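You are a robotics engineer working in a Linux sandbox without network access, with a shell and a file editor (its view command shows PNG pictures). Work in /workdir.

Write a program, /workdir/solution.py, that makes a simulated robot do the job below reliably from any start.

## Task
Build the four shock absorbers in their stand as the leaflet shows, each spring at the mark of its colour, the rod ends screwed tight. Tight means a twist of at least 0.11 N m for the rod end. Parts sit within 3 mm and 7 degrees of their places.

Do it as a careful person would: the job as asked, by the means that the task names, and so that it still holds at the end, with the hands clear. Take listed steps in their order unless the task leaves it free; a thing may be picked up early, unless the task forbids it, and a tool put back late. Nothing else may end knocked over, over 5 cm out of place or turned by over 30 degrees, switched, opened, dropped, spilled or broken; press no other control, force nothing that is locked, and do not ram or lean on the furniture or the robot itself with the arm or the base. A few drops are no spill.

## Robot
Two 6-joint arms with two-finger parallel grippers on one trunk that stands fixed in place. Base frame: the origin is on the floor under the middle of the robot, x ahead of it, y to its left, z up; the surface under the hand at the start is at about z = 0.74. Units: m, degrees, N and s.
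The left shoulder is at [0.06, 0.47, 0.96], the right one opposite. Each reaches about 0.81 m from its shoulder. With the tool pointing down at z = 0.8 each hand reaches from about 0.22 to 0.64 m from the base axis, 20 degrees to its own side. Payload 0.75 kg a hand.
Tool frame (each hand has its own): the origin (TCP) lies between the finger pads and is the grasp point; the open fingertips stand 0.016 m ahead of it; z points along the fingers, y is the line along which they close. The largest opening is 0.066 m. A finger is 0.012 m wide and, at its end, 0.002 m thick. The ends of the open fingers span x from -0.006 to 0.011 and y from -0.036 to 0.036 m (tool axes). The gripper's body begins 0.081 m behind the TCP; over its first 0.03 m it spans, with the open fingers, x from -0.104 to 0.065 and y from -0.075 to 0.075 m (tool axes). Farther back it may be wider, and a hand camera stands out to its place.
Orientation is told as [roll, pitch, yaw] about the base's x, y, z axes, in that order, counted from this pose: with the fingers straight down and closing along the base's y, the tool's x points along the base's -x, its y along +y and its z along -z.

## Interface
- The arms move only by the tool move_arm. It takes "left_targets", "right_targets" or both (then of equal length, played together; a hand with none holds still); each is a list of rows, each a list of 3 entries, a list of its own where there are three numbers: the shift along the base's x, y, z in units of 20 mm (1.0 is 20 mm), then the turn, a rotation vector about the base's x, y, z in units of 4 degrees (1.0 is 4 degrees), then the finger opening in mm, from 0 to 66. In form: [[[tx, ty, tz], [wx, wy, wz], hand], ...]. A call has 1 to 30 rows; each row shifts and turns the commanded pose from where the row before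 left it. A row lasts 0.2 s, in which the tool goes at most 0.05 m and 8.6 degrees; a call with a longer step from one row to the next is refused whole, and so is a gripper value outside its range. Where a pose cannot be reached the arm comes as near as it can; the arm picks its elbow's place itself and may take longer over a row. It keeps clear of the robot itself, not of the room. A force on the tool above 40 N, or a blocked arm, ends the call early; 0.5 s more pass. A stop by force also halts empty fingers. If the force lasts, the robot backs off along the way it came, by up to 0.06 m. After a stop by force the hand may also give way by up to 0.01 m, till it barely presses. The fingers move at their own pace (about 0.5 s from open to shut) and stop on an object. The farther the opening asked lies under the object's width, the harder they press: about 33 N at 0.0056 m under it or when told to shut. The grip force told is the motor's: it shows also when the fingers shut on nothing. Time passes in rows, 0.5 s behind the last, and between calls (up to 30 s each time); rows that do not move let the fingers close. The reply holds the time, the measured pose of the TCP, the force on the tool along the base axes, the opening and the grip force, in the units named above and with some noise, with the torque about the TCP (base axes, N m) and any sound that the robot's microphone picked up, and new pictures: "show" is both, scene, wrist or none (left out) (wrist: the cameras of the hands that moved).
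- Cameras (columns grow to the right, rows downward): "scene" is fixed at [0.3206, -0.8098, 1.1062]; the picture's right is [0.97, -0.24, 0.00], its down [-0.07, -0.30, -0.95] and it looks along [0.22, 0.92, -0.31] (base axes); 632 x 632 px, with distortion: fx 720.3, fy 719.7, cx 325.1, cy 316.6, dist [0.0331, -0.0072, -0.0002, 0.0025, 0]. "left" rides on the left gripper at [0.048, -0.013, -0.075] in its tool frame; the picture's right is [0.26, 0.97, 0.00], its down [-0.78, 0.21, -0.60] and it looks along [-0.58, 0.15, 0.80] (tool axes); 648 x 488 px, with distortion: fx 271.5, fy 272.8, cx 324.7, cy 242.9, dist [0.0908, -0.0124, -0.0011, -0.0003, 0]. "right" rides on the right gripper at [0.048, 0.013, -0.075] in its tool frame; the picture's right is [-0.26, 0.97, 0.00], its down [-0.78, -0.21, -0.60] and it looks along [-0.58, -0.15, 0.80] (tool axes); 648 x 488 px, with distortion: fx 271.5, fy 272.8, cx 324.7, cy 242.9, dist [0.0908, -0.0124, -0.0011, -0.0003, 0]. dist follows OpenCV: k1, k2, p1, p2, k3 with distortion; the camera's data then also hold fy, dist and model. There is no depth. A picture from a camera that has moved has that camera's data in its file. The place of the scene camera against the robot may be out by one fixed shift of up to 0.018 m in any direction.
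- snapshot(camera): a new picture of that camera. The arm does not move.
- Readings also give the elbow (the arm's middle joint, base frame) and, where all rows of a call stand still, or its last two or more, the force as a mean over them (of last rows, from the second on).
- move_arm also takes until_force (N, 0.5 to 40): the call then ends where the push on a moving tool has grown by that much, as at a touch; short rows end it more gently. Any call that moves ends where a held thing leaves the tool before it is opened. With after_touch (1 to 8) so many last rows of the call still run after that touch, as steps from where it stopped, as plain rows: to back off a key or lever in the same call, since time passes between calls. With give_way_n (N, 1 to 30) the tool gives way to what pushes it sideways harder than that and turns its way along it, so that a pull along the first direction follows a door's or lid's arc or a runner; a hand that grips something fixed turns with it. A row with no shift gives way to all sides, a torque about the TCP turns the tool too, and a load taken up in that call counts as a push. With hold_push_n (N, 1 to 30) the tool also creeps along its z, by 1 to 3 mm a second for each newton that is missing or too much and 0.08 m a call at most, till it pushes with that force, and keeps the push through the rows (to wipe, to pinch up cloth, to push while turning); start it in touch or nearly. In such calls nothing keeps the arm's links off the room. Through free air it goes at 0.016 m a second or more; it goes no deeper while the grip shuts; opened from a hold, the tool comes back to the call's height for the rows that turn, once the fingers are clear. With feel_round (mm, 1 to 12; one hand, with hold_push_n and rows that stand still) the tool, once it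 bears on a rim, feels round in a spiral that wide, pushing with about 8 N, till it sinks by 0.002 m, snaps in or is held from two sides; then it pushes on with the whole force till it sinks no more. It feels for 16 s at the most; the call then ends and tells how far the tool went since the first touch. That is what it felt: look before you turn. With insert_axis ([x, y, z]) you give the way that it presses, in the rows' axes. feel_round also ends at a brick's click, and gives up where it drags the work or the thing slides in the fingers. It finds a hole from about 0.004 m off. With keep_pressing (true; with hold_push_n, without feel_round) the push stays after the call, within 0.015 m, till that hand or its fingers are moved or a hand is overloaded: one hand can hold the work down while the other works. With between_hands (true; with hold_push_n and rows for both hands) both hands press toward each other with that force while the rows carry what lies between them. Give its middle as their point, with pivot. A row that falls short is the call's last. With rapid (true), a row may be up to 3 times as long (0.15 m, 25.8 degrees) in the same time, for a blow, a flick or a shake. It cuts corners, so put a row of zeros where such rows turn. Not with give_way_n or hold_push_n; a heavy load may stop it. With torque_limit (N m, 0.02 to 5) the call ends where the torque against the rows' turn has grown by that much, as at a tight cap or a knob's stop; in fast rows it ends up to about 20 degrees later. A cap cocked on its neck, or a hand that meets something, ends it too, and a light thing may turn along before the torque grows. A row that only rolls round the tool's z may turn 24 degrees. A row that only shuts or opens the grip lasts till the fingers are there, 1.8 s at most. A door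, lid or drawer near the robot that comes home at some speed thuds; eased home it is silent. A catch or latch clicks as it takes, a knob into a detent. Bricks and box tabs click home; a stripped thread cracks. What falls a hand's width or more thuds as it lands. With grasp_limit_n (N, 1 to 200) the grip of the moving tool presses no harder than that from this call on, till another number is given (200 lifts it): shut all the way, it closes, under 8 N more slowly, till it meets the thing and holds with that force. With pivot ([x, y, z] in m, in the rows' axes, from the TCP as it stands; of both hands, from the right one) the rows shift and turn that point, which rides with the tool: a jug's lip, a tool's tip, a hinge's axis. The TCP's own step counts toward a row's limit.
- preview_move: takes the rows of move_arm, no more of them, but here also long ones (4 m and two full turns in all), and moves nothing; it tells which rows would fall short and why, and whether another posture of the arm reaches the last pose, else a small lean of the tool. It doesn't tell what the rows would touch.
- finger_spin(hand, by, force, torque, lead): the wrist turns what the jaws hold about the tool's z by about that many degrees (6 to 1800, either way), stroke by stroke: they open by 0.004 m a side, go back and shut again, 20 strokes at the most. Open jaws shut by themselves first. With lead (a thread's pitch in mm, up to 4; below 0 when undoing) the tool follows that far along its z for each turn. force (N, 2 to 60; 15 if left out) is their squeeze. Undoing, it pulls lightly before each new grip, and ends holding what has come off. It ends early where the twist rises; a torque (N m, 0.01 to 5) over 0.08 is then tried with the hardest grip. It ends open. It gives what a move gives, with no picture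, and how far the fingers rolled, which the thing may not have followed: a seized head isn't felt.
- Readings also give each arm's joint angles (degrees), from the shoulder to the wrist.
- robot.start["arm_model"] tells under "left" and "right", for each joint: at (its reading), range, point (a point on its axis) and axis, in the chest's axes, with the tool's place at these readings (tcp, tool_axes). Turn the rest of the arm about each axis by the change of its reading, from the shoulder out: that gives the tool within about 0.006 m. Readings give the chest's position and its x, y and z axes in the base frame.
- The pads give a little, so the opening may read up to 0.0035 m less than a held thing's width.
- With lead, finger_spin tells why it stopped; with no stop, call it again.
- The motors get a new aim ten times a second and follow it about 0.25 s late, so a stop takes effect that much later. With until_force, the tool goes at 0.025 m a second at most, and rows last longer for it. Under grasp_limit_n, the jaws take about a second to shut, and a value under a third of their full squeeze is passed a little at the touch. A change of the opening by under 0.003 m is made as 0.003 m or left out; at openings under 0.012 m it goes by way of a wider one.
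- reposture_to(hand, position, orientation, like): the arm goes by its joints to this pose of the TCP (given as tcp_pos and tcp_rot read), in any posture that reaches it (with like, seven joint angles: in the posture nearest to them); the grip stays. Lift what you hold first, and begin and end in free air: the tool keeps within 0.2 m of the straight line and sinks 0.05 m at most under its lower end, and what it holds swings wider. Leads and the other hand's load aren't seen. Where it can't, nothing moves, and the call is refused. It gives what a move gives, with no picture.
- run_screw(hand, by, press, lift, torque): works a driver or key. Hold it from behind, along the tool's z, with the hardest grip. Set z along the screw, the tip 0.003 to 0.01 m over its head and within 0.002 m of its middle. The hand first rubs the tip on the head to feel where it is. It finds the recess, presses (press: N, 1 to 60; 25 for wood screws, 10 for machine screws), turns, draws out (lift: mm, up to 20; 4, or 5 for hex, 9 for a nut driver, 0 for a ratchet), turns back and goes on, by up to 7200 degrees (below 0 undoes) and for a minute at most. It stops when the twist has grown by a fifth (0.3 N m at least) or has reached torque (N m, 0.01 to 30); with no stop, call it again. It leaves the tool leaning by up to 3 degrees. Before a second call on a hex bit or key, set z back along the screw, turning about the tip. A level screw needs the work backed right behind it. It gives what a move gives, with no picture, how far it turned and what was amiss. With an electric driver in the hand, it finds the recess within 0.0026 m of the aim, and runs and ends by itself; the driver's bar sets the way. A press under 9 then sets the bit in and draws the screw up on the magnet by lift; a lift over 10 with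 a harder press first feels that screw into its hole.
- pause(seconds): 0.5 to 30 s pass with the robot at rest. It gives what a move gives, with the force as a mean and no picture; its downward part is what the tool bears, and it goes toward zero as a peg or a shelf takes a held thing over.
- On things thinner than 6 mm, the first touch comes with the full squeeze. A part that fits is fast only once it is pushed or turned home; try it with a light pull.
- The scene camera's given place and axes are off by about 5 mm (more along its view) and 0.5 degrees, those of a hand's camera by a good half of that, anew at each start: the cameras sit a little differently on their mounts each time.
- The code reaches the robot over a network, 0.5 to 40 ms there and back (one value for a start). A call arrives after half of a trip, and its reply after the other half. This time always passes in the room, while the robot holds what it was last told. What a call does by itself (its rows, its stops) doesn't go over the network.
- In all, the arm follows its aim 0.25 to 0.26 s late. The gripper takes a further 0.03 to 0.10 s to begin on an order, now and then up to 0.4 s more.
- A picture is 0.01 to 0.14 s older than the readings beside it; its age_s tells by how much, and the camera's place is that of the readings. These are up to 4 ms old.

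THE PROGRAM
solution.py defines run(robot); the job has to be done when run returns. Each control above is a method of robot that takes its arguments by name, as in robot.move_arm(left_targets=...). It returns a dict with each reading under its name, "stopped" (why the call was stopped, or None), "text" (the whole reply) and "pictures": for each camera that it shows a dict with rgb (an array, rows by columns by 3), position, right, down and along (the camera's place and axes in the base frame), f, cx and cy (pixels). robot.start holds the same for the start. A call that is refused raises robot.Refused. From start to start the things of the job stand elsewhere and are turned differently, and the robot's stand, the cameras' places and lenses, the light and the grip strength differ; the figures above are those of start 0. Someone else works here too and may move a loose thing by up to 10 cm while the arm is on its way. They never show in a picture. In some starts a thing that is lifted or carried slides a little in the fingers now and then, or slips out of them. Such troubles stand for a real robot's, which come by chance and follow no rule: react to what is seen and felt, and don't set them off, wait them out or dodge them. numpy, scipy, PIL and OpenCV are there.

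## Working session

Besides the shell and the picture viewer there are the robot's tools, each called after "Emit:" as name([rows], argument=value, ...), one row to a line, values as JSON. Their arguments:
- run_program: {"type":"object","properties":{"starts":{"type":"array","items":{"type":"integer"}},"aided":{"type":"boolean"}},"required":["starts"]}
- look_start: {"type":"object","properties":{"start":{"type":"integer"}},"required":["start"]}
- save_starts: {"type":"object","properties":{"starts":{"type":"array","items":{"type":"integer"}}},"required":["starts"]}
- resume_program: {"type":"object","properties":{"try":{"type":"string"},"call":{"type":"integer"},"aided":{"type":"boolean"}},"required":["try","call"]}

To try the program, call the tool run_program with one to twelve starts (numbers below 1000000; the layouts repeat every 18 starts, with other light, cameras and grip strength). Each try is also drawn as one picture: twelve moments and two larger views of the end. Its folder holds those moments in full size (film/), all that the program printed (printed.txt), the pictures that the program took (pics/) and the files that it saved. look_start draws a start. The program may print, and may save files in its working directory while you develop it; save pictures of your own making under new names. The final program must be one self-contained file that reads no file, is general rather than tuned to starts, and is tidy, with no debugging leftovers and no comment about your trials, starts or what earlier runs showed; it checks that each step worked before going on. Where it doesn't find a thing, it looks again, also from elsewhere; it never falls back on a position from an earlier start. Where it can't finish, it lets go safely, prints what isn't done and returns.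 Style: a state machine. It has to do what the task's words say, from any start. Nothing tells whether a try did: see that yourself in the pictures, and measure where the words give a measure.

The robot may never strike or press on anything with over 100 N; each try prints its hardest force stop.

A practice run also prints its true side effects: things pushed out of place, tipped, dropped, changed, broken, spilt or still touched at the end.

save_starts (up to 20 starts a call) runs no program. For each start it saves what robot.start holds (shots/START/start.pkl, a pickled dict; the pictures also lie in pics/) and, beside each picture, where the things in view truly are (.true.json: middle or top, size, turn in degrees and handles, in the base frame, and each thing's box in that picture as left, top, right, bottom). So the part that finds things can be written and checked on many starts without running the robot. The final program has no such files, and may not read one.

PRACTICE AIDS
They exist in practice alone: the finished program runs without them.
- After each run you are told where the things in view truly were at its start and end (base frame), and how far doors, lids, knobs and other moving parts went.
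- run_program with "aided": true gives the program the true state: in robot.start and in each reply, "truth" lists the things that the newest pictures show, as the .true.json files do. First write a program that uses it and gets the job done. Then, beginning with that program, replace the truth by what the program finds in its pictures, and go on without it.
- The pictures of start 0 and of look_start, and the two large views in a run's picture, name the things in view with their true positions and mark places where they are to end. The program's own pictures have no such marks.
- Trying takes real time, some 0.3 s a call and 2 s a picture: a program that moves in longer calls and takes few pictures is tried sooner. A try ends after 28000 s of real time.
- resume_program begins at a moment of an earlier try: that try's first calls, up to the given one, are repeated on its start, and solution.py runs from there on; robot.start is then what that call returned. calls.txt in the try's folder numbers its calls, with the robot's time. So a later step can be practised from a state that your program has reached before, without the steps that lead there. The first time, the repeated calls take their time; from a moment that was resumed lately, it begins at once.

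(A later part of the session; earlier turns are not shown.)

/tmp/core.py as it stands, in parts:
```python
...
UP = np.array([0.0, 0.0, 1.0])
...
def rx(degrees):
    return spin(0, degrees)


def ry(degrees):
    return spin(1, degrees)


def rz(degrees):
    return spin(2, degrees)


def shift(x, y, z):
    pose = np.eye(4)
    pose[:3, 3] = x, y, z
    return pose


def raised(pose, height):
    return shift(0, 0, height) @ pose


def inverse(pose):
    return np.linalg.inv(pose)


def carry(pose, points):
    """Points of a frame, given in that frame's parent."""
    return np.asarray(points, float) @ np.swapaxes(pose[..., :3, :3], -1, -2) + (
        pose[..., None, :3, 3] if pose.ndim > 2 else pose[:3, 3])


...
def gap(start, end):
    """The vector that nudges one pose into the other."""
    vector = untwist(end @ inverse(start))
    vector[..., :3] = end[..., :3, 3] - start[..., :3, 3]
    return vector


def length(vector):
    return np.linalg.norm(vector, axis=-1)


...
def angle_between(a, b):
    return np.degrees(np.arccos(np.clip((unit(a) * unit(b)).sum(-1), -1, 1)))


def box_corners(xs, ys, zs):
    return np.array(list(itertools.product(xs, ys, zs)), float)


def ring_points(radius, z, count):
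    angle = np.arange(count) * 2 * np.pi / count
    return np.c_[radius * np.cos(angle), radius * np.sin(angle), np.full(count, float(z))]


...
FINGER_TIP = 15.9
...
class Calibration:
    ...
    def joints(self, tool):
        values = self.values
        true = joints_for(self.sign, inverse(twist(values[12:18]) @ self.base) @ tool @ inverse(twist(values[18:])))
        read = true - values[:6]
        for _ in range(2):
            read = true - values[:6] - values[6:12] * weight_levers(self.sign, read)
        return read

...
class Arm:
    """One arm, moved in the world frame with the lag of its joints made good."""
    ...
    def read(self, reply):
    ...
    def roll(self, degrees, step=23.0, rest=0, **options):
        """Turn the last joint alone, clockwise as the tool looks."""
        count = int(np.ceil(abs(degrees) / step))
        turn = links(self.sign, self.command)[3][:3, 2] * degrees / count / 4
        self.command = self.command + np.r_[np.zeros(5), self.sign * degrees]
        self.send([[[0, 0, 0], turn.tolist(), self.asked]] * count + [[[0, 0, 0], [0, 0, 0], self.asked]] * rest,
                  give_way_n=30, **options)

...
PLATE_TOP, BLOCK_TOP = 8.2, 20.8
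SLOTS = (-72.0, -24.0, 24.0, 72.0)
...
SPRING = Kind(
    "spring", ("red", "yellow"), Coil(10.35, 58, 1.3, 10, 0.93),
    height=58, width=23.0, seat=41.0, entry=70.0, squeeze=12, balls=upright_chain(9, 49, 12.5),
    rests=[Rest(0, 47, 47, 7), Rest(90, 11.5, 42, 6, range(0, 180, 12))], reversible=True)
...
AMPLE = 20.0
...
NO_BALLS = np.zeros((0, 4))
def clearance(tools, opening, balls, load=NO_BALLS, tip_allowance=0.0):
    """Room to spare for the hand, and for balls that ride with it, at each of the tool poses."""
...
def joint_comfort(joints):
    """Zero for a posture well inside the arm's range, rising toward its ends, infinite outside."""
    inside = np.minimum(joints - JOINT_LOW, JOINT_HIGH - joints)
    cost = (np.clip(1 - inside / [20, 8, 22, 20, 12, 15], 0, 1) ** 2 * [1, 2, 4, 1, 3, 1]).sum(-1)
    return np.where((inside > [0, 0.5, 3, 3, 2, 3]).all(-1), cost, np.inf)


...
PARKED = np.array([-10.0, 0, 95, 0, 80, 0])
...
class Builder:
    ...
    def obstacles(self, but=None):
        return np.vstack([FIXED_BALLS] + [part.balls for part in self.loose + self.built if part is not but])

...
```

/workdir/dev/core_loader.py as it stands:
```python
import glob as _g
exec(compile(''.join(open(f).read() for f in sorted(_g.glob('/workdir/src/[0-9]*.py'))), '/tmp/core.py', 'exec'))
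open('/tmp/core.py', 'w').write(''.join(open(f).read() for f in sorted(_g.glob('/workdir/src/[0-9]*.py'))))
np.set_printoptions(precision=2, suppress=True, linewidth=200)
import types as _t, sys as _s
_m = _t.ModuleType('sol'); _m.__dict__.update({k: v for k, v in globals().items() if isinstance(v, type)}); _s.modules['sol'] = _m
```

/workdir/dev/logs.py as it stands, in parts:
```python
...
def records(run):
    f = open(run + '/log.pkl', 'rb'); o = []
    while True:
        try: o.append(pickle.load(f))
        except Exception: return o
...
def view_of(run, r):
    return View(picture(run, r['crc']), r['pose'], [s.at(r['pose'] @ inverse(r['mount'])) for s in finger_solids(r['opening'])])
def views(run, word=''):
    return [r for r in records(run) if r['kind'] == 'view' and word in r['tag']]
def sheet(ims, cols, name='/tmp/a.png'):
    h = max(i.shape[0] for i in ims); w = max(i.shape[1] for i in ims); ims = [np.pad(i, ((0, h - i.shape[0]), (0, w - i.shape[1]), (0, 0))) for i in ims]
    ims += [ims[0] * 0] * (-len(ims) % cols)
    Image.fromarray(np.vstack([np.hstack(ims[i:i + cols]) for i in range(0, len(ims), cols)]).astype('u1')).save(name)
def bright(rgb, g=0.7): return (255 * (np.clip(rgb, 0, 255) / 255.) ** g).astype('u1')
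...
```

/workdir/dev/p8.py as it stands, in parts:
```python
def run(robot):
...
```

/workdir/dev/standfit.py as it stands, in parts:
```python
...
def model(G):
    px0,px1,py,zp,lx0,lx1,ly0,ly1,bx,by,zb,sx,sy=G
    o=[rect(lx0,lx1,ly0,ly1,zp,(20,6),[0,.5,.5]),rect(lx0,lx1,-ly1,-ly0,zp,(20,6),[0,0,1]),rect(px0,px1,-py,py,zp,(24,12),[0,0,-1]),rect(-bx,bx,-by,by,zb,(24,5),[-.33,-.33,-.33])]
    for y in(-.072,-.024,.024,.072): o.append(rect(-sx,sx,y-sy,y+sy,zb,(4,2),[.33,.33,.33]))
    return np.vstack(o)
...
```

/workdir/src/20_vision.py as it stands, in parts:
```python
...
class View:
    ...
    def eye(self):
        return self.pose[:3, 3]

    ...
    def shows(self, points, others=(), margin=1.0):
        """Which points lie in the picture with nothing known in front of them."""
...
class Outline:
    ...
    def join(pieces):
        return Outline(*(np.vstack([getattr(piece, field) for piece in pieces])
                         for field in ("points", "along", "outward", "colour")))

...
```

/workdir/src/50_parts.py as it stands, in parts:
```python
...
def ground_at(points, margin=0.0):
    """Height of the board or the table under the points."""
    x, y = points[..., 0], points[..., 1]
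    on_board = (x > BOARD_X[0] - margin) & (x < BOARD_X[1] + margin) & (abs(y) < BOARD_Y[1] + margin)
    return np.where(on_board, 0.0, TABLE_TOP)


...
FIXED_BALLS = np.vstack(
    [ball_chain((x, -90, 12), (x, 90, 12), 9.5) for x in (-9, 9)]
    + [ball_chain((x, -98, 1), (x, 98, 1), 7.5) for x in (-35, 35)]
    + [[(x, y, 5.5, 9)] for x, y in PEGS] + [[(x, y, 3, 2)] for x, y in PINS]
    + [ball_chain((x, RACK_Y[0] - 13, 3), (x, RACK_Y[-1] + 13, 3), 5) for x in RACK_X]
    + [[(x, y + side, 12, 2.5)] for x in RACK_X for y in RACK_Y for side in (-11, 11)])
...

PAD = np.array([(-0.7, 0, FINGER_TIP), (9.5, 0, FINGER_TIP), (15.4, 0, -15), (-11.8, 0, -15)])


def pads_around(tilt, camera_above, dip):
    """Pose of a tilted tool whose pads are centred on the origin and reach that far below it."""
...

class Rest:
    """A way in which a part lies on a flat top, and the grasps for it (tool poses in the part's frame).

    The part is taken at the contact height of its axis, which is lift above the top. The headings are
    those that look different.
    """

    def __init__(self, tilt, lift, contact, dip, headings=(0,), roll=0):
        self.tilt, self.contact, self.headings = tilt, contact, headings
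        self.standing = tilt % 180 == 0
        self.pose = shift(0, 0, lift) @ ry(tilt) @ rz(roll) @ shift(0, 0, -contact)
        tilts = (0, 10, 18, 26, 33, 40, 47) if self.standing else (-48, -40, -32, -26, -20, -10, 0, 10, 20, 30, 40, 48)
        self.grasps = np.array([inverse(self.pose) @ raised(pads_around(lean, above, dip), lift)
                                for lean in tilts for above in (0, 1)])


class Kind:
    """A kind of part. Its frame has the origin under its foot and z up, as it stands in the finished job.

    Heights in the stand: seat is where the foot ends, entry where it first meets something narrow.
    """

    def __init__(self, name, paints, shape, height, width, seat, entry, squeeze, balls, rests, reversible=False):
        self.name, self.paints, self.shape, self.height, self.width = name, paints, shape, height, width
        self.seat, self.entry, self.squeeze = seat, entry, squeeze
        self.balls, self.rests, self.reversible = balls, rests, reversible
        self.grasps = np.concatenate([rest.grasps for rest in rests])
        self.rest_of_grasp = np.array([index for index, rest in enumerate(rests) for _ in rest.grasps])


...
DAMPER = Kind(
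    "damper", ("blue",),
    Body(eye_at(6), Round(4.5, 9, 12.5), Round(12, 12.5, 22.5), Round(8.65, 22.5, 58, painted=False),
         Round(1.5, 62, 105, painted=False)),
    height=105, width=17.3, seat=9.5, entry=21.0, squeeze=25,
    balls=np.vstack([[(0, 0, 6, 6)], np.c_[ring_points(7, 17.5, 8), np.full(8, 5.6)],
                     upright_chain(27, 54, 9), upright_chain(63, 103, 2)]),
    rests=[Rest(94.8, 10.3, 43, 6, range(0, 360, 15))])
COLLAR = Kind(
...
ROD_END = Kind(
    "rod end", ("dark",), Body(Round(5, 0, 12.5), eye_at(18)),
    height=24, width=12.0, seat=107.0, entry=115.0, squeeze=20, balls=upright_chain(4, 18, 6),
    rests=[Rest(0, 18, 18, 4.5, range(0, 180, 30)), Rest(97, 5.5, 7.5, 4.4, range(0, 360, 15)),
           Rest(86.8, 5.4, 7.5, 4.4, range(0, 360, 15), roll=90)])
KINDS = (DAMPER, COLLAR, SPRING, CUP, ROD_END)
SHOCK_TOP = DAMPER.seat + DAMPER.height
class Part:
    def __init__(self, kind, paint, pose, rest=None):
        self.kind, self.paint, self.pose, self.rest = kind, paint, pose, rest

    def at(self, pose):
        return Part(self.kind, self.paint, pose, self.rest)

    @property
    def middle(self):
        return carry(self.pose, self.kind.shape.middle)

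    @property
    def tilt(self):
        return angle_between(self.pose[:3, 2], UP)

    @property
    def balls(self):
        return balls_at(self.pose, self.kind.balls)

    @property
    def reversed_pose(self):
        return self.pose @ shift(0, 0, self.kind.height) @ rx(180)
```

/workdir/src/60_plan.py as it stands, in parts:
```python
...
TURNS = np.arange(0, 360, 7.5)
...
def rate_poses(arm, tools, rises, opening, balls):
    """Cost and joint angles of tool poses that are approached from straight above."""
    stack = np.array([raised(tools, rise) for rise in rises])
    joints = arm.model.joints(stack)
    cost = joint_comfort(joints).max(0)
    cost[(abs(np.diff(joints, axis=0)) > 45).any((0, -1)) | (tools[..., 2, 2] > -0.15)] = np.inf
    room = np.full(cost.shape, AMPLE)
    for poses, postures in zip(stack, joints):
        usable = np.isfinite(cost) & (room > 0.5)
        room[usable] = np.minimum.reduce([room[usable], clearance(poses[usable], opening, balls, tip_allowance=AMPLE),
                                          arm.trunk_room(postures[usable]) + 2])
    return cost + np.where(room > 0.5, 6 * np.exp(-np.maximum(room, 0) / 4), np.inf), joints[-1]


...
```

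```bash
cd /workdir; python - <<'EOF'
import re
p='src/50_parts.py'; s=open(p).read()
old=s[s.index('class Rest:'):s.index('class Kind:')]
new='''class Rest:
    """A way in which a part lies on a flat top; the headings are those that look different.

    The part is taken at the contact height of its axis, which is lift above the top, with pads that
    reach dip below that. A part that looks alike from all sides may be taken from any of them.
    """

    def __init__(self, tilt, lift, contact, dip, headings=(0,), roll=0):
        self.lift, self.contact, self.dip, self.headings = lift, contact, dip, headings
        self.standing, self.round = tilt % 180 == 0, len(headings) == 1
        self.pose = shift(0, 0, lift) @ ry(tilt) @ rz(roll) @ shift(0, 0, -contact)
        leans = LEANS[LEANS >= 0] if self.round else LEANS
        self.pads = np.array([pads_around(lean, above, dip) for lean in leans for above in (0, 1)])
        self.holds = inverse(self.pose) @ raised(self.pads, lift)


'''
s=s.replace(old,new)
s=s.replace('''PAD = np.array([(-0.7, 0, FINGER_TIP), (9.5, 0, FINGER_TIP), (15.4, 0, -15), (-11.8, 0, -15)])
''','''PAD = np.array([(-0.7, 0, FINGER_TIP), (9.5, 0, FINGER_TIP), (15.4, 0, -15), (-11.8, 0, -15)])
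LEANS = np.array([-54, -47, -40, -33, -26, -18, -10, 0, 10, 18, 26, 33, 40, 47, 54])
''')
s=s.replace('''        self.grasps = np.concatenate([rest.grasps for rest in rests])
        self.rest_of_grasp = np.array([index for index, rest in enumerate(rests) for _ in rest.grasps])
''','')
s=s.replace("Rest(0, 18, 18, 4.5, range(0, 180, 30))","Rest(0, 18, 18, 4.5, range(0, 180, 30), roll=90)")
s=s.replace('''        return self.pose @ shift(0, 0, self.kind.height) @ rx(180)
''','''        return self.pose @ shift(0, 0, self.kind.height) @ rx(180)

    def grasps(self, turns):
        """Tool poses, by turn and lean, that take the resting part with the pads upright and off the ground."""
        rest = self.rest
        contact = carry(self.pose, UP * rest.contact)
        ground = ground_at(contact + ring_points(self.kind.width / 2, 0, 8)).max()
        contact[2] = max(contact[2], ground + rest.dip + TIP_ROOM)
        along = (self.pose @ inverse(rest.pose))[:2, 0] if rest.standing else self.pose[:2, 2]
        heading = np.degrees(np.arctan2(along[1], along[0]))
        return (shift(*contact) @ rz(heading + (turns if rest.round else turns[:1])))[:, None] @ rest.pads
''')
s=s.replace("LEANS = np.array","TIP_ROOM = 1.0\nLEANS = np.array")
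open(p,'w').write(s)
EOF
cat > src/65_moves.py <<'EOF'

# ---------------------------------------------------------------- moves of parts

HOVER = 35.0
ENTRY_ROOM = 9.0
PICK_RISES = (0, 15, HOVER)
PICK_GAPS = ((16.0, 0.0), (8.0, 2.5))
RELEASE_GAP = 9.0
REGRASP = 4.0
SPOTS = box_corners(np.arange(-150, 121, 15), np.arange(-120, 121, 15), [0])


def free_spots(balls, count):
    """Places on the board, well apart, with room to set a part down within reach of both arms."""
    room = (length(SPOTS[:, None, :2] - balls[:, :2]) - balls[:, 3]).min(1)
    merit = np.minimum(room, 55) - 0.15 * length(SPOTS - (-90, 0, 0))
    spots = []
    for index in np.argsort(-merit):
        if room[index] > 26 and all(length(SPOTS[index] - spot) > 50 for spot in spots):
            spots.append(SPOTS[index])
    return spots[:count]


def steepness(arm, tools, kind):
    """Cost of a camera that sees the held part from the side, and so misses the stand below it."""
    sight = carry(tools, [(4, 0, 12)]) - carry(tools, [arm.mount[:3, 3]])
    return (kind is not DAMPER) * np.minimum(angle_between(sight[..., 0, :], -UP) / 45, 1.5) ** 2


class Stop:
    """Poses in which a part may be left, and what it costs to go on from each; rest is None in the stand."""

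    def __init__(self, poses, rises, rest=None, onward=0.0):
        self.poses, self.rises, self.rest, self.onward = poses, rises, rest, np.full(len(poses), onward)

    def rate(self, arm, kind, holds, balls):
        """Cost of reaching each pose with each hold."""
        tools = self.poses[:, None] @ holds
        cost = rate_poses(arm, tools, self.rises, kind.width + RELEASE_GAP, balls)
        return cost if self.rest else cost + steepness(arm, tools, kind)


def slot_stop(kind, slot):
    turns = np.array([0.0, 180]) if kind is DAMPER else TURNS
    top = BLOCK_TOP if kind is DAMPER else SHOCK_TOP
    return Stop(shift(0, slot, kind.seat) @ rz(turns), np.linspace(0, top + ENTRY_ROOM - kind.seat, 4))


def bench_stops(rests, spots, onward):
    return [Stop(shift(*spot) @ rz(TURNS[::2]) @ rest.pose, PICK_RISES, rest, onward) for rest in rests for spot in spots]


def with_regrasps(arms, kind, last, rests, balls, penalty):
    """The stop in the stand, and stops on the board valued by the best way on from them."""
    stops = bench_stops(rests, free_spots(balls, 4), np.inf)
    holds = np.concatenate([rest.holds for rest in rests])
    owners = [rest for rest in rests for _ in rest.holds]
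    tables = [[stop.rate(arm, kind, holds, balls) for stop in [last] + stops] for arm in arms]
    for _ in rests:
        onwards = [np.min([(cost + stop.onward[:, None]).min(0) for cost, stop in zip(table, [last] + stops)], 0)
                   for table in tables]
        for index, stop in enumerate(stops, 1):
            own = [owner is stop.rest for owner in owners]
            best = np.min([(table[index] + onward)[:, own].min(1) for table, onward in zip(tables, onwards)], 0)
            best = np.full(len(best), best.min()) if stop.rest.round else np.maximum.reduce(
                [best, np.minimum(np.roll(best, 1), best + 2), np.minimum(np.roll(best, -1), best + 2)])
            stop.onward = best + penalty + (0 if stop.rest.standing else 2)
    return [last] + [stop for stop in stops if np.isfinite(stop.onward).any()]


class Move:
    """An arm takes a part by a grasp and leaves it in a goal pose at a stop."""

    def __init__(self, cost, arm=None, part=None, grasp=None, opening=None, stop=None, goal=None):
        self.cost, self.arm, self.part, self.grasp, self.opening = cost, arm, part, grasp, opening
        self.stop, self.goal = stop, goal


def best_stops(arm, kind, holds, stops, balls):
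    """For each hold the least cost of leaving the part somewhere, with the stop and the pose."""
    costs = np.concatenate([stop.rate(arm, kind, holds, balls) + stop.onward[:, None] for stop in stops])
    choices = [(stop, pose) for stop in stops for pose in stop.poses]
    return costs.min(0), [choices[index] for index in costs.argmin(0)]


def best_move(arms, part, stops, balls, keep=None):
    """The cheapest move of a resting part to one of the stops; a grasp like the one to keep is favoured."""
    best = Move(np.inf)
    sides = [part] + [part.at(part.reversed_pose)] * (part.kind.reversible and not part.rest.standing)
    for arm, side in itertools.product(arms, sides):
        grasps = side.grasps(TURNS)
        costs = np.array([rate_poses(arm, grasps, PICK_RISES, part.kind.width + room, balls) + extra
                          for room, extra in PICK_GAPS])
        if keep is not None:
            costs += np.minimum(length(gap(keep, grasps)[..., 3:]) / 4, 4)
        usable = np.nonzero(np.isfinite(costs).any((0, 1)))[0]
        if not len(usable):
            continue
        onward, choices = best_stops(arm, part.kind, inverse(side.pose) @ grasps[0, usable], stops, balls)
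        costs = costs[..., usable] + onward
        gap_index, turn, lean = np.unravel_index(np.argmin(costs), costs.shape)
        if costs.min() < best.cost:
            best = Move(costs.min(), arm, side, grasps[turn, usable[lean]],
                        part.kind.width + PICK_GAPS[gap_index][0], *choices[lean])
    return best

EOF
python - <<'EOF'
p='/workdir/src/60_plan.py'; s=open(p).read()
s=s.replace('''    """Cost and joint angles of tool poses that are approached from straight above."""''','''    """Cost of tool poses that are approached from straight above; infinite where that can't be done."""''')
s=s.replace("np.inf), joints[-1]\n","np.inf)\n")
open(p,'w').write(s)
EOF
cat > dev/e_plan.py <<'EOF'
exec(open('/workdir/dev/logs.py').read())
import time
KN={k.name:k for k in KINDS}
class Dummy:
    start={h+k:v for h in('left','right') for k,v in(('_tcp_pos',[.35,0,1]),('_tcp_rot',[0,0,0]),('_grip_width',.066),('_joint angles',[0]*7))}
def load(run):
    R=records(run); arms=[]
    for h in ('left','right'):
        a=Arm(Dummy,h,np.eye(4)); a.model=[r for r in R if r['kind']=='model' and r['hand']==h][0]['model']; a.joints=PARKED.copy(); arms.append(a)
    parts=[]
    for n,paint,pose,ri in pickle.load(open(run+'/found.pkl','rb')):
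        k=KN[n]
        if sum(p.kind is k and p.paint==paint for p in parts)<4//len(k.paints):
            if k is ROD_END and ri==0: pose=pose
            parts.append(Part(k,paint,pose,k.rests[ri]))
    return arms,parts
def tilt_of(T): return angle_between(T[:3,2],-UP)
def job(run):
    arms,loose=load(run); built=[]; out=[]; t0=time.time(); short=[]
    def balls(but=None): return np.vstack([FIXED_BALLS]+[p.balls for p in loose+built if p is not but])
    for kind in KINDS:
        for slot in SLOTS:
            paint=kind.paints[0] if slot>0 else kind.paints[-1]
            for n in range(5):
                C=[p for p in loose if p.kind is kind and p.paint==paint]
                if not C: out.append('missing'); break
                last=slot_stop(kind,slot); stops=[last]
                for rests in ((),kind.rests[:1],kind.rests):
                    if rests: stops=with_regrasps(arms,kind,last,rests,balls(),REGRASP*(1+n))
                    m,p=min(((best_move(arms,p,stops,balls(p)),p) for p in C),key=lambda a:a[0].cost)
                    if m.cost<(5 if not rests else 20): break
                if not np.isfinite(m.cost):
                    out.append('NOPLAN %s %s %s'%(kind.name,slot,[(p.middle.round(),int(p.tilt)) for p in C])); short.append('X'); loose.remove(C[0]); built.append(Part(kind,paint,last.poses[0])); break
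                loose.remove(p); new=Part(kind,paint,m.goal,m.stop.rest); T=m.goal@inverse(m.part.pose)@m.grasp
                short.append('%s%s%.0f'%(m.arm.name[0],'~' if m.stop.rest else '',m.cost))
                if len(sys.argv)>1: print(kind.name,slot,m.arm.name,'%.1f'%m.cost,p.middle.round(),int(p.tilt),'pick tilt %.0f up%d'%(tilt_of(m.grasp),m.grasp[2,0]>0),m.opening,'put %.0f up%d'%(tilt_of(T),T[2,0]>0),new.middle.round(),int(new.tilt),m.arm.model.joints(T).round())
                if m.stop.rest: loose.append(new)
                else: built.append(new); break
        short.append('|')
    return run[-3:]+' %.0fs '%(time.time()-t0)+' '.join(short)+' '+' ; '.join(out)
if __name__=='__main__':
    runs=[r for r in sorted(glob.glob('/workdir/runs/03[34]_start*')) if len(sys.argv)<2 or r[-3:] in sys.argv[1:]]
    import multiprocessing as mp
    _m.job=job; job.__module__='sol'
    for o in mp.Pool(2).imap(job,runs): print(o,flush=True)
EOF
export OMP_NUM_THREADS=1 OPENBLAS_NUM_THREADS=1; python dev/e_plan.py 108
```

```text
damper -72.0 left 7.7 [-37. 134.  17.] 88 pick tilt 40 up0 33.3 put 34 up0 [-150.  -88.   13.] 94 [ 59.  55.  64.  29.  35. -49.]
damper -72.0 right 0.1 [-150.  -88.   13.] 94 pick tilt 40 up1 33.3 put 55 up0 [  0. -72.  21.] 0 [ 57.  48.  83. -79.  48. 116.]
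damper -24.0 left 2.8 [-36. 278.  17.] 88 pick tilt 33 up0 33.3 put 55 up1 [  0. -24.  21.] 0 [ 63.  58.  62. -68.  53. -74.]
damper 24.0 left 3.1 [-36. 230.  17.] 88 pick tilt 26 up0 33.3 put 62 up1 [ 0. 24. 21.] 0 [ 62.  53.  79. -85.  53. -55.]
damper 72.0 left 1.7 [-36. 182.  17.] 88 pick tilt 18 up1 33.3 put 70 up0 [ 0. 72. 21.] 0 [  59.   49.   94. -104.   56.  144.]
collar -72.0 left 3.0 [-113.  280.    5.] 0 pick tilt 47 up1 40.0 put 47 up1 [  0. -72.  36.] 0 [ 60.  61.  53. -52.  42. -99.]
collar -24.0 left 2.6 [-96. 181.   5.] 0 pick tilt 40 up1 40.0 put 41 up1 [  0. -24.  36.] 0 [ 58.  56.  61. -46.  46. -99.]
collar 24.0 left 2.6 [-91. 236.   5.] 0 pick tilt 40 up1 40.0 put 40 up1 [ 0. 24. 36.] 0 [ 57.  54.  65. -48.  54. -86.]
spring -72.0 right 0.8 [  41. -295.   29.] 0 pick tilt 47 up1 39.0 put 47 up1 [  0. -72.  70.] 0 [36. 37. 91. 68. 27. 91.]
spring -24.0 right 0.8 [  68. -230.   29.] 0 pick tilt 47 up1 39.0 put 47 up1 [  0. -24.  70.] 0 [37. 46. 74. 56. 42. 96.]
spring 24.0 right 1.0 [  67. -182.   29.] 0 pick tilt 47 up1 39.0 put 47 up1 [ 0. 24. 70.] 0 [  58.   53.   61.  -52.   44. -103.]
spring 72.0 right 4.4 [ 87. -85.  29.] 0 pick tilt 47 up1 39.0 put 47 up1 [ 0. 72. 70.] 0 [41. nan nan nan nan nan]
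cup -72.0 right 2.5 [  -6. -352.   -2.] 0 pick tilt 40 up1 40.0 put 40 up1 [  0. -72. 100.] 0 [32. 42. 74. 44. 53. 98.]
cup -24.0 right 2.6 [-132.  -28.    7.] 0 pick tilt 40 up1 40.0 put 40 up1 [  0. -24. 100.] 0 [  51.   40.   78.  -32.   31. -135.]
cup 24.0 left 2.7 [-99.  20.  11.] 58 pick tilt 26 up0 40.0 put 32 up1 [  0.  24. 100.] 0 [  55.   46.   63.  -33.   57. -106.]
cup 72.0 right 4.0 [ 138. -221.    9.] 9 pick tilt 47 up1 40.0 put 44 up1 [  0.  72. 100.] 0 [ 43.  68.  25.  35.  63. 134.]
rod end -72.0 right 5.7 [ -72. -334.   -4.] 95 pick tilt 26 up0 28.0 put 70 up1 [  0. -72. 119.] 0 [25. 50. 77. 81. 68. 59.]
rod end -24.0 right 6.1 [-101.  -77.    5.] 98 pick tilt 26 up0 28.0 put 73 up1 [  0. -24. 119.] 0 [  57.   43.   94. -125.   44.  -36.]
rod end 24.0 right 6.6 [ -81. -249.    5.] 100 pick tilt 26 up0 28.0 put 75 up1 [  0.  24. 119.] 0 [  60.   49.   82. -119.   44.  -43.]
rod end 72.0 right 7.6 [-116. -188.    5.] 95 pick tilt 26 up0 28.0 put 70 up1 [  0.  72. 119.] 0 [ 63.  56.  64. -95.  42. -67.]
108 22s l~8 r0 l3 l3 l2 | l3 l3 l3 X | r1 r1 r1 r4 | r3 r3 l3 r4 | r6 r6 r7 r8 | NOPLAN collar 72.0 [(array([75., 20.,  5.]), 0)]
```

```bash
cd /workdir; python - <<'EOF'
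p='/workdir/src/65_moves.py'; s=open(p).read()
s=s.replace('''    """An arm takes a part by a grasp and leaves it in a goal pose at a stop."""

    def __init__(self, cost, arm=None, part=None, grasp=None, opening=None, stop=None, goal=None):
        self.cost, self.arm, self.part, self.grasp, self.opening = cost, arm, part, grasp, opening
        self.stop, self.goal = stop, goal
''','''    """An arm takes a part by a grasp and leaves it in a goal pose at one of the stops.

    The hold is the tool's pose in the part's frame.
    """

    def __init__(self, cost, arm=None, part=None, stops=(), grasp=None, hold=None, opening=None, stop=None, goal=None):
        self.cost, self.arm, self.part, self.stops = cost, arm, part, stops
        self.grasp, self.hold, self.opening, self.stop, self.goal = grasp, hold, opening, stop, goal
''')
old=s[s.index('def best_move('):]
new='''def pick_costs(arm, part, grasps, balls):
    return np.array([rate_poses(arm, grasps, PICK_RISES, part.kind.width + room, balls) + extra for room, extra in PICK_GAPS])


def best_move(arms, part, stops, balls, keep=None):
    """The cheapest move of a resting part to one of the stops; a grasp like the one to keep is favoured."""
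    best = Move(np.inf)
    sides = [part] + [part.at(part.reversed_pose)] * (part.kind.reversible and not part.rest.standing)
    for arm, side in itertools.product(arms, sides):
        grasps = side.grasps(TURNS)
        costs = pick_costs(arm, part, grasps, balls)
        if keep is not None:
            costs += np.minimum(length(gap(keep, grasps)[..., 3:]) / 4, 4)
        usable = np.nonzero(np.isfinite(costs).any((0, 1)))[0]
        if not len(usable) or not stops:
            continue
        holds = inverse(side.pose) @ grasps[0, usable]
        onward, choices = best_stops(arm, part.kind, holds, stops, balls)
        costs = costs[..., usable] + onward
        room, turn, lean = np.unravel_index(np.argmin(costs), costs.shape)
        if costs.min() < best.cost:
            best = Move(costs.min(), arm, part, stops, grasps[turn, usable[lean]], holds[lean],
                        part.kind.width + PICK_GAPS[room][0], *choices[lean])
    return best


def ease_of_taking(arms, part, balls):
    grasps = part.grasps(TURNS)
    return min(pick_costs(arm, part, grasps, balls).min() for arm in arms)

'''
s=s.replace(old,new)
open(p,'w').write(s)
EOF
cat > dev/e_plan.py <<'EOF'
exec(open('/workdir/dev/logs.py').read())
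import time
KN={k.name:k for k in KINDS}
class Dummy:
    start={h+k:v for h in('left','right') for k,v in(('_tcp_pos',[.35,0,1]),('_tcp_rot',[0,0,0]),('_grip_width',.066),('_joint angles',[0]*7))}
def load(run):
    R=records(run); arms=[]
    for h in ('left','right'):
        a=Arm(Dummy,h,np.eye(4)); a.model=[r for r in R if r['kind']=='model' and r['hand']==h][0]['model']; a.joints=PARKED.copy(); arms.append(a)
    parts=[]
    for n,paint,pose,ri in pickle.load(open(run+'/found.pkl','rb')):
        k=KN[n]
        if sum(p.kind is k and p.paint==paint for p in parts)<4//len(k.paints):
            parts.append(Part(k,paint,pose,k.rests[ri]))
    return arms,parts
def tilt_of(T): return angle_between(T[:3,2],-UP)
def job(run):
    arms,loose=load(run); built=[]; out=[]; t0=time.time(); short=[]
    def balls(but=None): return np.vstack([FIXED_BALLS]+[p.balls for p in loose+built if p is not but])
    for p in loose:
        i=KINDS.index(p.kind)
        fut=np.vstack([FIXED_BALLS]+[Part(k,'',shift(0,y,k.seat)).balls for k in KINDS[:i+1] for y in SLOTS])
        a,b,c=ease_of_taking(arms,p,fut),ease_of_taking(arms,p,balls(p)),ease_of_taking(arms,p,FIXED_BALLS)
        if max(a,b)>5: out.append('%s %s t%d fut %.1f now %.1f free %.1f'%(p.kind.name,p.middle.round(),p.tilt,a,b,c))
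    D=[p for p in loose if p.kind is DAMPER]
    short=['%.0f'%best_move(arms,p,[slot_stop(DAMPER,y)],balls(p)).cost for y in SLOTS for p in sorted(D,key=lambda p:p.middle[1])]
    return run[-3:]+' %.0fs '%(time.time()-t0)+' '.join(short)+'\n    '+' ; '.join(out)
if __name__=='__main__':
    runs=[r for r in sorted(glob.glob('/workdir/runs/03[34]_start*')) if len(sys.argv)<2 or r[-3:] in sys.argv[1:]]
    import multiprocessing as mp
    _m.job=job; job.__module__='sol'
    for o in mp.Pool(2).imap(job,runs): print(o,flush=True)
EOF
export OMP_NUM_THREADS=1 OPENBLAS_NUM_THREADS=1; python dev/e_plan.py; python -c "
import pickle
d=pickle.load(open('/workdir/shots/0/start.pkl','rb')); print([(j['range']) for j in d['arm_model']['left']['joints']] if isinstance(d['arm_model']['left'],dict) and 'joints' in d['arm_model']['left'] else str(d['arm_model']['left'])[:900])"
```

```text
108 11s inf inf inf inf 7 5 4 3 inf 4 3 2 4 2 2 2
    collar [75. 20.  5.] t0 fut inf now 0.4 free 0.4
109 13s inf 6 inf inf 5 2 2 2 7 3 3 2 7 4 3 2
    rod end [ -74. -136.    5.] t98 fut 6.0 now 5.1 free 5.1
110 14s 2 2 3 2 2 2 1 2 2 2 1 2 2 2 1 2
    
111 12s 1 2 1 2 1 2 1 3 1 2 1 3 1 2 1 2
    
112 12s inf inf inf inf 7 inf 3 2 6 4 3 2 7 4 3 2
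    
113 14s inf 6 inf 4 6 3 3 2 7 4 3 2 7 4 3 2
    spring [ 69. -18.  29.] t0 fut inf now 0.0 free 0.0
114 10s inf 4 inf 5 4 3 2 2 4 3 2 2 4 3 3 3
    cup [ 149. -247.   -1.] t62 fut 0.0 now inf free 0.0
115 11s 1 2 2 3 1 2 2 3 1 2 2 3 1 2 2 3
    
116 11s inf 4 4 inf 4 3 3 2 7 4 2 2 6 3 2 2
    collar [79. -7.  5.] t0 fut inf now 1.4 free 1.4
117 13s inf 7 inf inf 6 2 3 inf 5 3 2 3 3 2 2 3
    
118 14s 3 2 3 2 2 2 2 2 2 2 2 2 2 2 2 2
    
119 13s 2 2 2 2 2 2 2 2 2 2 2 2 2 2 2 2
    
120 12s 2 2 2 3 2 2 2 3 1 2 2 3 2 2 2 3
    
121 10s 2 3 3 2 2 2 1 2 2 2 1 2 2 2 1 2
    collar [ 89. -23.   5.] t0 fut inf now 0.2 free 0.1 ; spring [ 175. -242.    2.] t90 fut inf now inf free inf
122 10s inf inf inf 4 4 4 2 2 6 3 2 2 7 4 2 3
    collar [ 91. -15.   5.] t0 fut inf now 2.3 free 1.7
123 13s 2 2 3 2 2 2 2 2 2 2 2 2 2 2 2 2
    
124 10s 4 3 2 5 2 2 2 2 2 2 2 2 2 2 2 2
    
125 11s inf 5 inf inf 6 4 3 2 4 2 1 2 4 2 1 2
    
{'at': [38.85, 0.34, 0.0, 98.06, -0.06, 82.51, 38.7], 'range': [[-175.0, 175.0], [-104.0, 70.0], [0.0, 0.0], [2.0, 178.0], [-175.0, 175.0], [-105.0, 126.0], [-175.0, 175.0]], 'point': [[0.06, 0.47, -0.048], [0.06, 0.47, 0.0], [0.06, 0.47, 0.0], [0.1077, 0.4315, 0.2996], [0.2618, 0.3074, 0.2704], [0.3389, 0.2454, 0.2558], [0.3376, 0.2465, 0.1511]], 'axis': [[0.0, 0.0, -1.0], [0.6273, 0.7788, 0.0], [0.0, 0.0, 0.0], [0.6273, 0.7788, 0.0], [-0.7704, 0.6206, 0.1461], [0.6274, 0.7787, 0.0011], [0.0117, -0.0108, 0.9999]], 'slides': [False, False, False, False, False, False, False], 'tcp': [0.3366, 0.2475, 0.0561], 'tool_axes': [[-0.9999, 0.002, 0.0109], [0.0022, 0.9999, 0.0108], [-0.0109, 0.0108, -0.9999]]}
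```

```bash
cd /workdir; cat > /tmp/t.py <<'EOF'
__name__='x'
exec(open('/workdir/dev/e_plan.py').read())
run='/workdir/runs/034_start121'
arms,loose=load(run)
p=[p for p in loose if p.kind is SPRING and not p.rest.standing][0]; print(p.pose)
for side in (p,p.at(p.reversed_pose)):
    G=side.grasps(TURNS)[0]; a=arms[1]; q=a.model.joints(G)
    c=clearance(G,39,FIXED_BALLS,tip_allowance=AMPLE)
    for i in range(len(G)): 
        if np.isfinite(q[i]).all(): print(LEANS[i//2],i%2,q[i].round(),'%.1f %.1f'%(joint_comfort(q[i]),c[i]))
V=[view_of(run,r) for r in views(run,'survey')]
V=[v for v in V if v.shows(p.middle[None]).all()]
ims=[bright(v.rgb) for v in V[:2]]
sheet(ims,2)
R=records(run); print([t for t in R[0]['rep']['truth'] if t['name'] not in ('shock damper','preload collar','coil spring','spring cup','rod end')])
EOF
python /tmp/t.py
```

```text
[[   0.      0.      1.    146.33]
 [   0.      1.      0.   -242.42]
 [  -1.      0.      0.      2.5 ]
 [   0.      0.      0.      1.  ]]
10 0 [24. 67. 36. -4. 71. 23.] 3.7 -12.6
10 1 [  24.   64.   41.   -4.   68. -157.] 1.7 -12.6
18 0 [25. 59. 53. -9. 55. 27.] 0.0 -12.6
18 1 [  25.   57.   56.   -9.   53. -152.] 0.0 -4.1
26 0 [ 26.  54.  65. -18.  42.  36.] 0.0 -4.1
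26 1 [  26.   53.   67.  -18.   40. -143.] 0.0 -4.1
33 0 [ 27.  52.  72. -30.  33.  48.] 0.0 -4.1
33 1 [  27.   51.   74.  -32.   31. -130.] 0.0 -4.1
40 0 [ 28.  50.  79. -51.  26.  69.] 0.0 -4.1
40 1 [  28.   50.   80.  -54.   25. -108.] 0.0 -4.1
47 0 [ 29.  50.  83. -80.  24.  98.] 0.0 -4.1
47 1 [ 29.  51.  84. -83.  24. -78.] 0.0 -4.1
54 0 [  30.   51.   86. -105.   28.  123.] 0.0 -4.1
54 1 [  30.   52.   86. -107.   28.  -54.] 0.0 -21.9
-54 0 [  32.   49.   93. -112.   31.  -47.] 0.0 -21.9
-54 1 [  32.   49.   93. -110.   30.  131.] 0.0 -0.8
-47 0 [ 31.  48.  91. -92.  25. -68.] 0.0 -3.4
-47 1 [ 31.  47.  90. -88.  25. 109.] 0.0 -1.4
-40 0 [ 30.  47.  87. -63.  24. -97.] 0.0 12.3
-40 1 [ 30.  47.  86. -60.  25.  79.] 0.0 7.8
-33 0 [  29.   48.   82.  -37.   28. -123.] 0.0 15.7
-33 1 [ 29.  48.  81. -35.  30.  55.] 0.0 19.2
-26 0 [  28.   49.   76.  -21.   36. -139.] 0.0 18.2
-26 1 [ 27.  50.  74. -20.  38.  40.] 0.0 19.1
-18 0 [  26.   52.   67.  -11.   48. -149.] 0.0 18.3
-18 1 [ 26.  53.  64. -11.  50.  30.] 0.0 5.4
-10 0 [  25.   57.   55.   -5.   61. -155.] 0.0 9.6
-10 1 [25. 59. 52. -5. 63. 24.] 0.0 -12.6
0 0 [  23.   68.   33.    0.   82. -159.] inf -8.5
0 1 [23. 72. 25.  0. 86. 21.] inf -12.6
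[]
```

View /tmp/a.png

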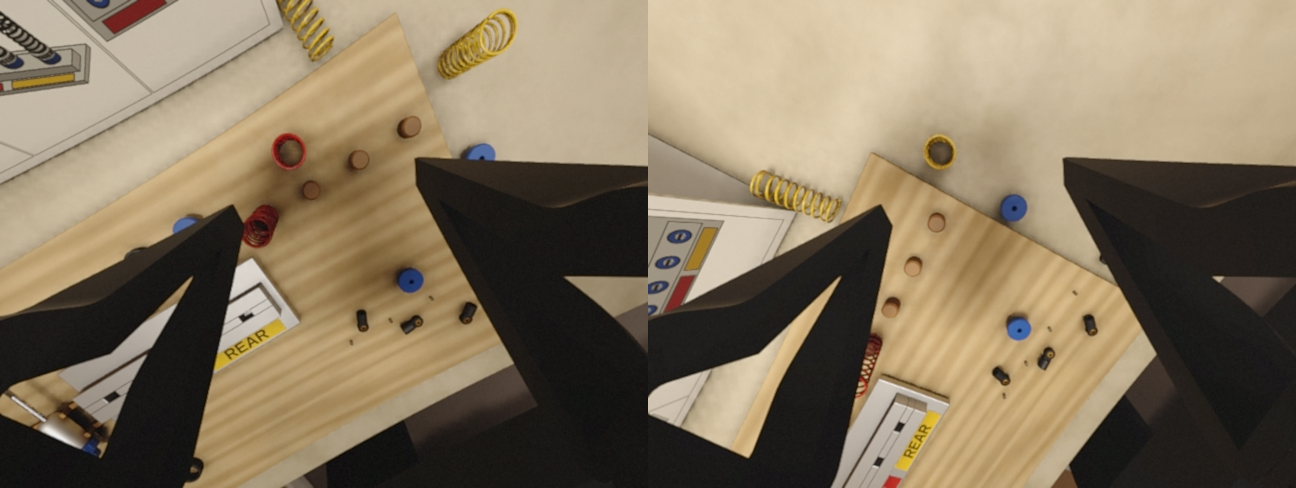

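```bash
cd /workdir; python - <<'EOF'
p='/workdir/src/50_parts.py'; s=open(p).read()
s=s.replace('''    @property
    def reversed_pose(self):
        return self.pose @ shift(0, 0, self.kind.height) @ rx(180)
''','''    @property
    def sides(self):
        """The part, and the same part seen end for end where either end may become its foot."""
        either = self.kind.reversible and not self.rest.standing
        return [self] + [self.at(self.pose @ shift(0, 0, self.kind.height) @ rx(180))] * either
''')
s=s.replace("def __init__(self, tilt, lift, contact, dip, headings=(0,), roll=0):","def __init__(self, tilt, lift, contact, dip, headings=(0,), roll=0, banks=(0,)):")
s=s.replace('''        self.pads = np.array([pads_around(lean, above, dip) for lean in leans for above in (0, 1)])
''','''        self.pads = np.array([rx(bank) @ pads_around(lean, above, dip)
                              for bank in banks for lean in leans for above in (0, 1)])
''')
s=s.replace('''reach dip below that. A part that looks alike from all sides may be taken from any of them.''','''reach dip below that and may be banked about the axis. A part that looks alike from all sides may be
    taken from any of them.''')
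s=s.replace("rests=[Rest(94.8, 10.3, 43, 6, range(0, 360, 15))])","rests=[Rest(94.8, 10.3, 43, 6, range(0, 360, 15), banks=(0, 8, -8, 16, -16))])")
open(p,'w').write(s)
p='/workdir/src/65_moves.py'; s=open(p).read()
s=s.replace('''    sides = [part] + [part.at(part.reversed_pose)] * (part.kind.reversible and not part.rest.standing)
    for arm, side in itertools.product(arms, sides):''','''    for arm, side in itertools.product(arms, part.sides):''')
s=s.replace('''    grasps = part.grasps(TURNS)
    return min(pick_costs(arm, part, grasps, balls).min() for arm in arms)
''','''    return min(pick_costs(arm, part, side.grasps(TURNS[::2]), balls).min() for arm in arms for side in part.sides)


def next_move(arms, parts, slot, obstacles, penalty):
    """The best move that brings one of the parts into the slot, or on its way there."""
    kind = parts[0].kind
    last = slot_stop(kind, slot)
    penalty += 8 * (kind is DAMPER)
    for rests in ([], kind.rests[:1], kind.rests)[:len(kind.rests) + 1]:
        stops = with_regrasps(arms, kind, last, rests, obstacles(), penalty) if rests else [last]
        move = min((best_move(arms, part, stops, obstacles(part)) for part in parts), key=lambda move: move.cost)
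        if move.cost < penalty + (14 if rests else 2):
            break
    return move


def move_aside(arms, part, obstacles, away_from=NO_BALLS):
    """The best move that leaves a part, upright if it can be, at a place within easy reach."""
    spots = free_spots(np.vstack([obstacles(part), away_from]), 4)
    stops = bench_stops(part.kind.rests[:1], spots, 0.0) + bench_stops([part.rest], spots, REGRASP)
    return best_move(arms, part, stops, obstacles(part))
''')
s=s.replace('''    return np.array([rate_poses(arm, grasps, PICK_RISES, part.kind.width + room, balls) + extra for room, extra in PICK_GAPS])''','''    return np.array([rate_poses(arm, grasps, PICK_RISES, part.kind.width + room, balls) + extra
                     for room, extra in PICK_GAPS]) + 8 * abs(grasps[..., 2, 1])''')
s=s.replace("SPOTS = box_corners(np.arange(-150, 121, 15)","SPOTS = box_corners(np.arange(-150, -59, 10)")
open(p,'w').write(s)
s=open('/workdir/dev/e_plan.py').read()
a=s.index("    for p in loose:\n        i=KINDS"); b=s.index("if __name__")
s=s[:a]+'''    def do(m):
        loose.remove(m.part); new=Part(m.part.kind,m.part.paint,m.goal,m.stop.rest); T=m.goal@m.hold; p=m.part
        short.append('%s%s%.0f'%(m.arm.name[0],'~' if m.stop.rest else '',m.cost))
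        if len(sys.argv)>1: print(p.kind.name,m.arm.name,'%.1f'%m.cost,p.middle.round(),int(p.tilt),'pick tilt %.0f up%d bank %.2f'%(tilt_of(m.grasp),m.grasp[2,0]>0,m.grasp[2,1]),m.opening,'put %.0f up%d'%(tilt_of(T),T[2,0]>0),new.middle.round(),int(new.tilt),m.arm.model.joints(T).round())
        (loose if m.stop.rest else built).append(new); return not m.stop.rest
    for p in list(loose):
        i=KINDS.index(p.kind)
        fut=np.vstack([FIXED_BALLS]+[Part(k,'',shift(0,y,k.seat)).balls for k in KINDS[:i+1] for y in SLOTS])
        if ease_of_taking(arms,p,fut)>ease_of_taking(arms,p,FIXED_BALLS)+3:
            m=move_aside(arms,p,balls)
            if np.isfinite(m.cost): do(m)
            else: out.append('STRANDED %s %s'%(p.kind.name,p.middle.round()))
    short.append('|')
    for kind in KINDS:
        for slot in SLOTS:
            paint=kind.paints[0] if slot>0 else kind.paints[-1]
            for n in range(5):
                C=[p for p in loose if p.kind is kind and p.paint==paint]
                if not C: out.append('missing'); break
                m=next_move(arms,C,slot,balls,REGRASP*(1+n))
                if not np.isfinite(m.cost):
                    out.append('NOPLAN %s %s %s'%(kind.name,slot,[(p.middle.round(),int(p.tilt)) for p in C])); short.append('X'); loose.remove(C[0]); built.append(Part(kind,paint,shift(0,slot,kind.seat))); break
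                if do(m): break
        short.append('|')
    return run[-3:]+' %.0fs '%(time.time()-t0)+' '.join(short)+' '+' ; '.join(out)
'''+s[b:]
open('/workdir/dev/e_plan.py','w').write(s)
EOF
export OMP_NUM_THREADS=1 OPENBLAS_NUM_THREADS=1; time python dev/e_plan.py
```

```text
108 21s l~0 | l4 l3 l3 l3 | r2 l3 l3 l2 | r1 r1 r1 r4 | r3 r3 l3 r4 | r6 r6 r7 r8 | 
109 38s r~3 | l4 l3 l3 l6 | r2 l3 l3 l2 | r1 r1 r1 r3 | l3 r3 r3 l3 | r8 r9 r~12 l6 r~18 l6 | 
110 29s | l2 l1 l2 l2 | r2 l3 l3 l2 | r1 r1 r1 r2 | r3 r3 l3 l3 | r1 r1 r6 r~14 l6 | 
111 34s | l1 l1 l2 l2 | l3 l3 l3 l8 | r1 r1 r1 r~5 l1 | r3 r3 l3 l3 | r1 r7 r8 r~12 r6 | 
112 30s | l4 l3 l3 l5 | r2 l3 l3 l2 | r1 r1 r1 r3 | r3 l3 r3 l3 | r6 r6 r6 r7 | 
113 56s l~0 | l5 l7 l~16 l1 l~16 l1 | r3 l3 l3 l2 | r1 r1 l1 r3 | r3 l3 r3 r3 | r1 r6 r11 r~12 l6 | 
114 26s | l3 l2 l2 l4 | r2 l3 l3 X | r1 r1 r1 r2 | l3 l3 r3 r4 | r1 r6 r7 r9 | NOPLAN collar 72.0 [(array([ 96., -70.,   5.]), 0)]
115 29s | l1 l2 l2 l3 | r2 l3 l3 l3 | r1 r1 r1 l4 | r3 l3 r3 r3 | r6 r6 r7 r~12 r6 | 
116 29s l~1 | l3 l3 l4 l4 | r2 l3 l3 l2 | r1 r1 r1 r3 | r3 l3 r3 r5 | l6 r6 r7 r~12 l6 | 
117 28s r~0 | l4 l3 l3 l~17 l3 | r2 l3 l3 l3 | r1 r1 l1 r3 | r3 r3 r3 r3 | r6 r6 r6 r6 | 
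118 37s | l2 l2 l2 l2 | r2 l3 l3 l2 | r1 r1 r1 r2 | r3 l3 r3 r3 | r6 r6 r6 r~12 l6 | 
119 24s | l2 l2 l2 l2 | r2 l3 l3 l3 | r1 r1 r1 r2 | r3 r3 r3 l4 | r1 r6 r6 r7 | 
120 40s | l2 l2 l2 l3 | r2 l3 l3 l3 | r1 r1 r1 l4 | r3 r3 r3 r3 | r6 r6 r~12 r6 l~12 r6 | 
121 37s l~0 l~0 | l2 l2 l2 l2 | r2 l3 l3 l2 | r1 r6 r1 r2 | l3 r3 r3 r3 | r6 r6 r7 r~12 l6 | 
122 36s l~2 | l4 l2 l3 l5 | r2 r3 l3 l2 | r1 r1 r2 | r3 r3 r3 r~5 l0 | r6 l8 r~12 l6 r~14 l6 | missing
123 31s | l2 l2 l2 l2 | r2 l3 l3 l2 | r1 r1 r1 r2 | r3 r3 r3 r3 | r1 r6 r6 r~13 l6 | 
124 30s | l2 l2 l2 l2 | l3 l3 l3 l2 | r1 r1 r3 r~5 l1 | r3 l3 l3 | r6 r6 r7 l3 | missing
125 30s | l4 l2 l1 l3 | r2 l3 l3 l2 | r1 r1 r1 r4 | r3 l3 l3 r3 | r1 r6 r6 r10 | 
real	4m53.869s
user	9m31.005s
sys	0m6.012s
```

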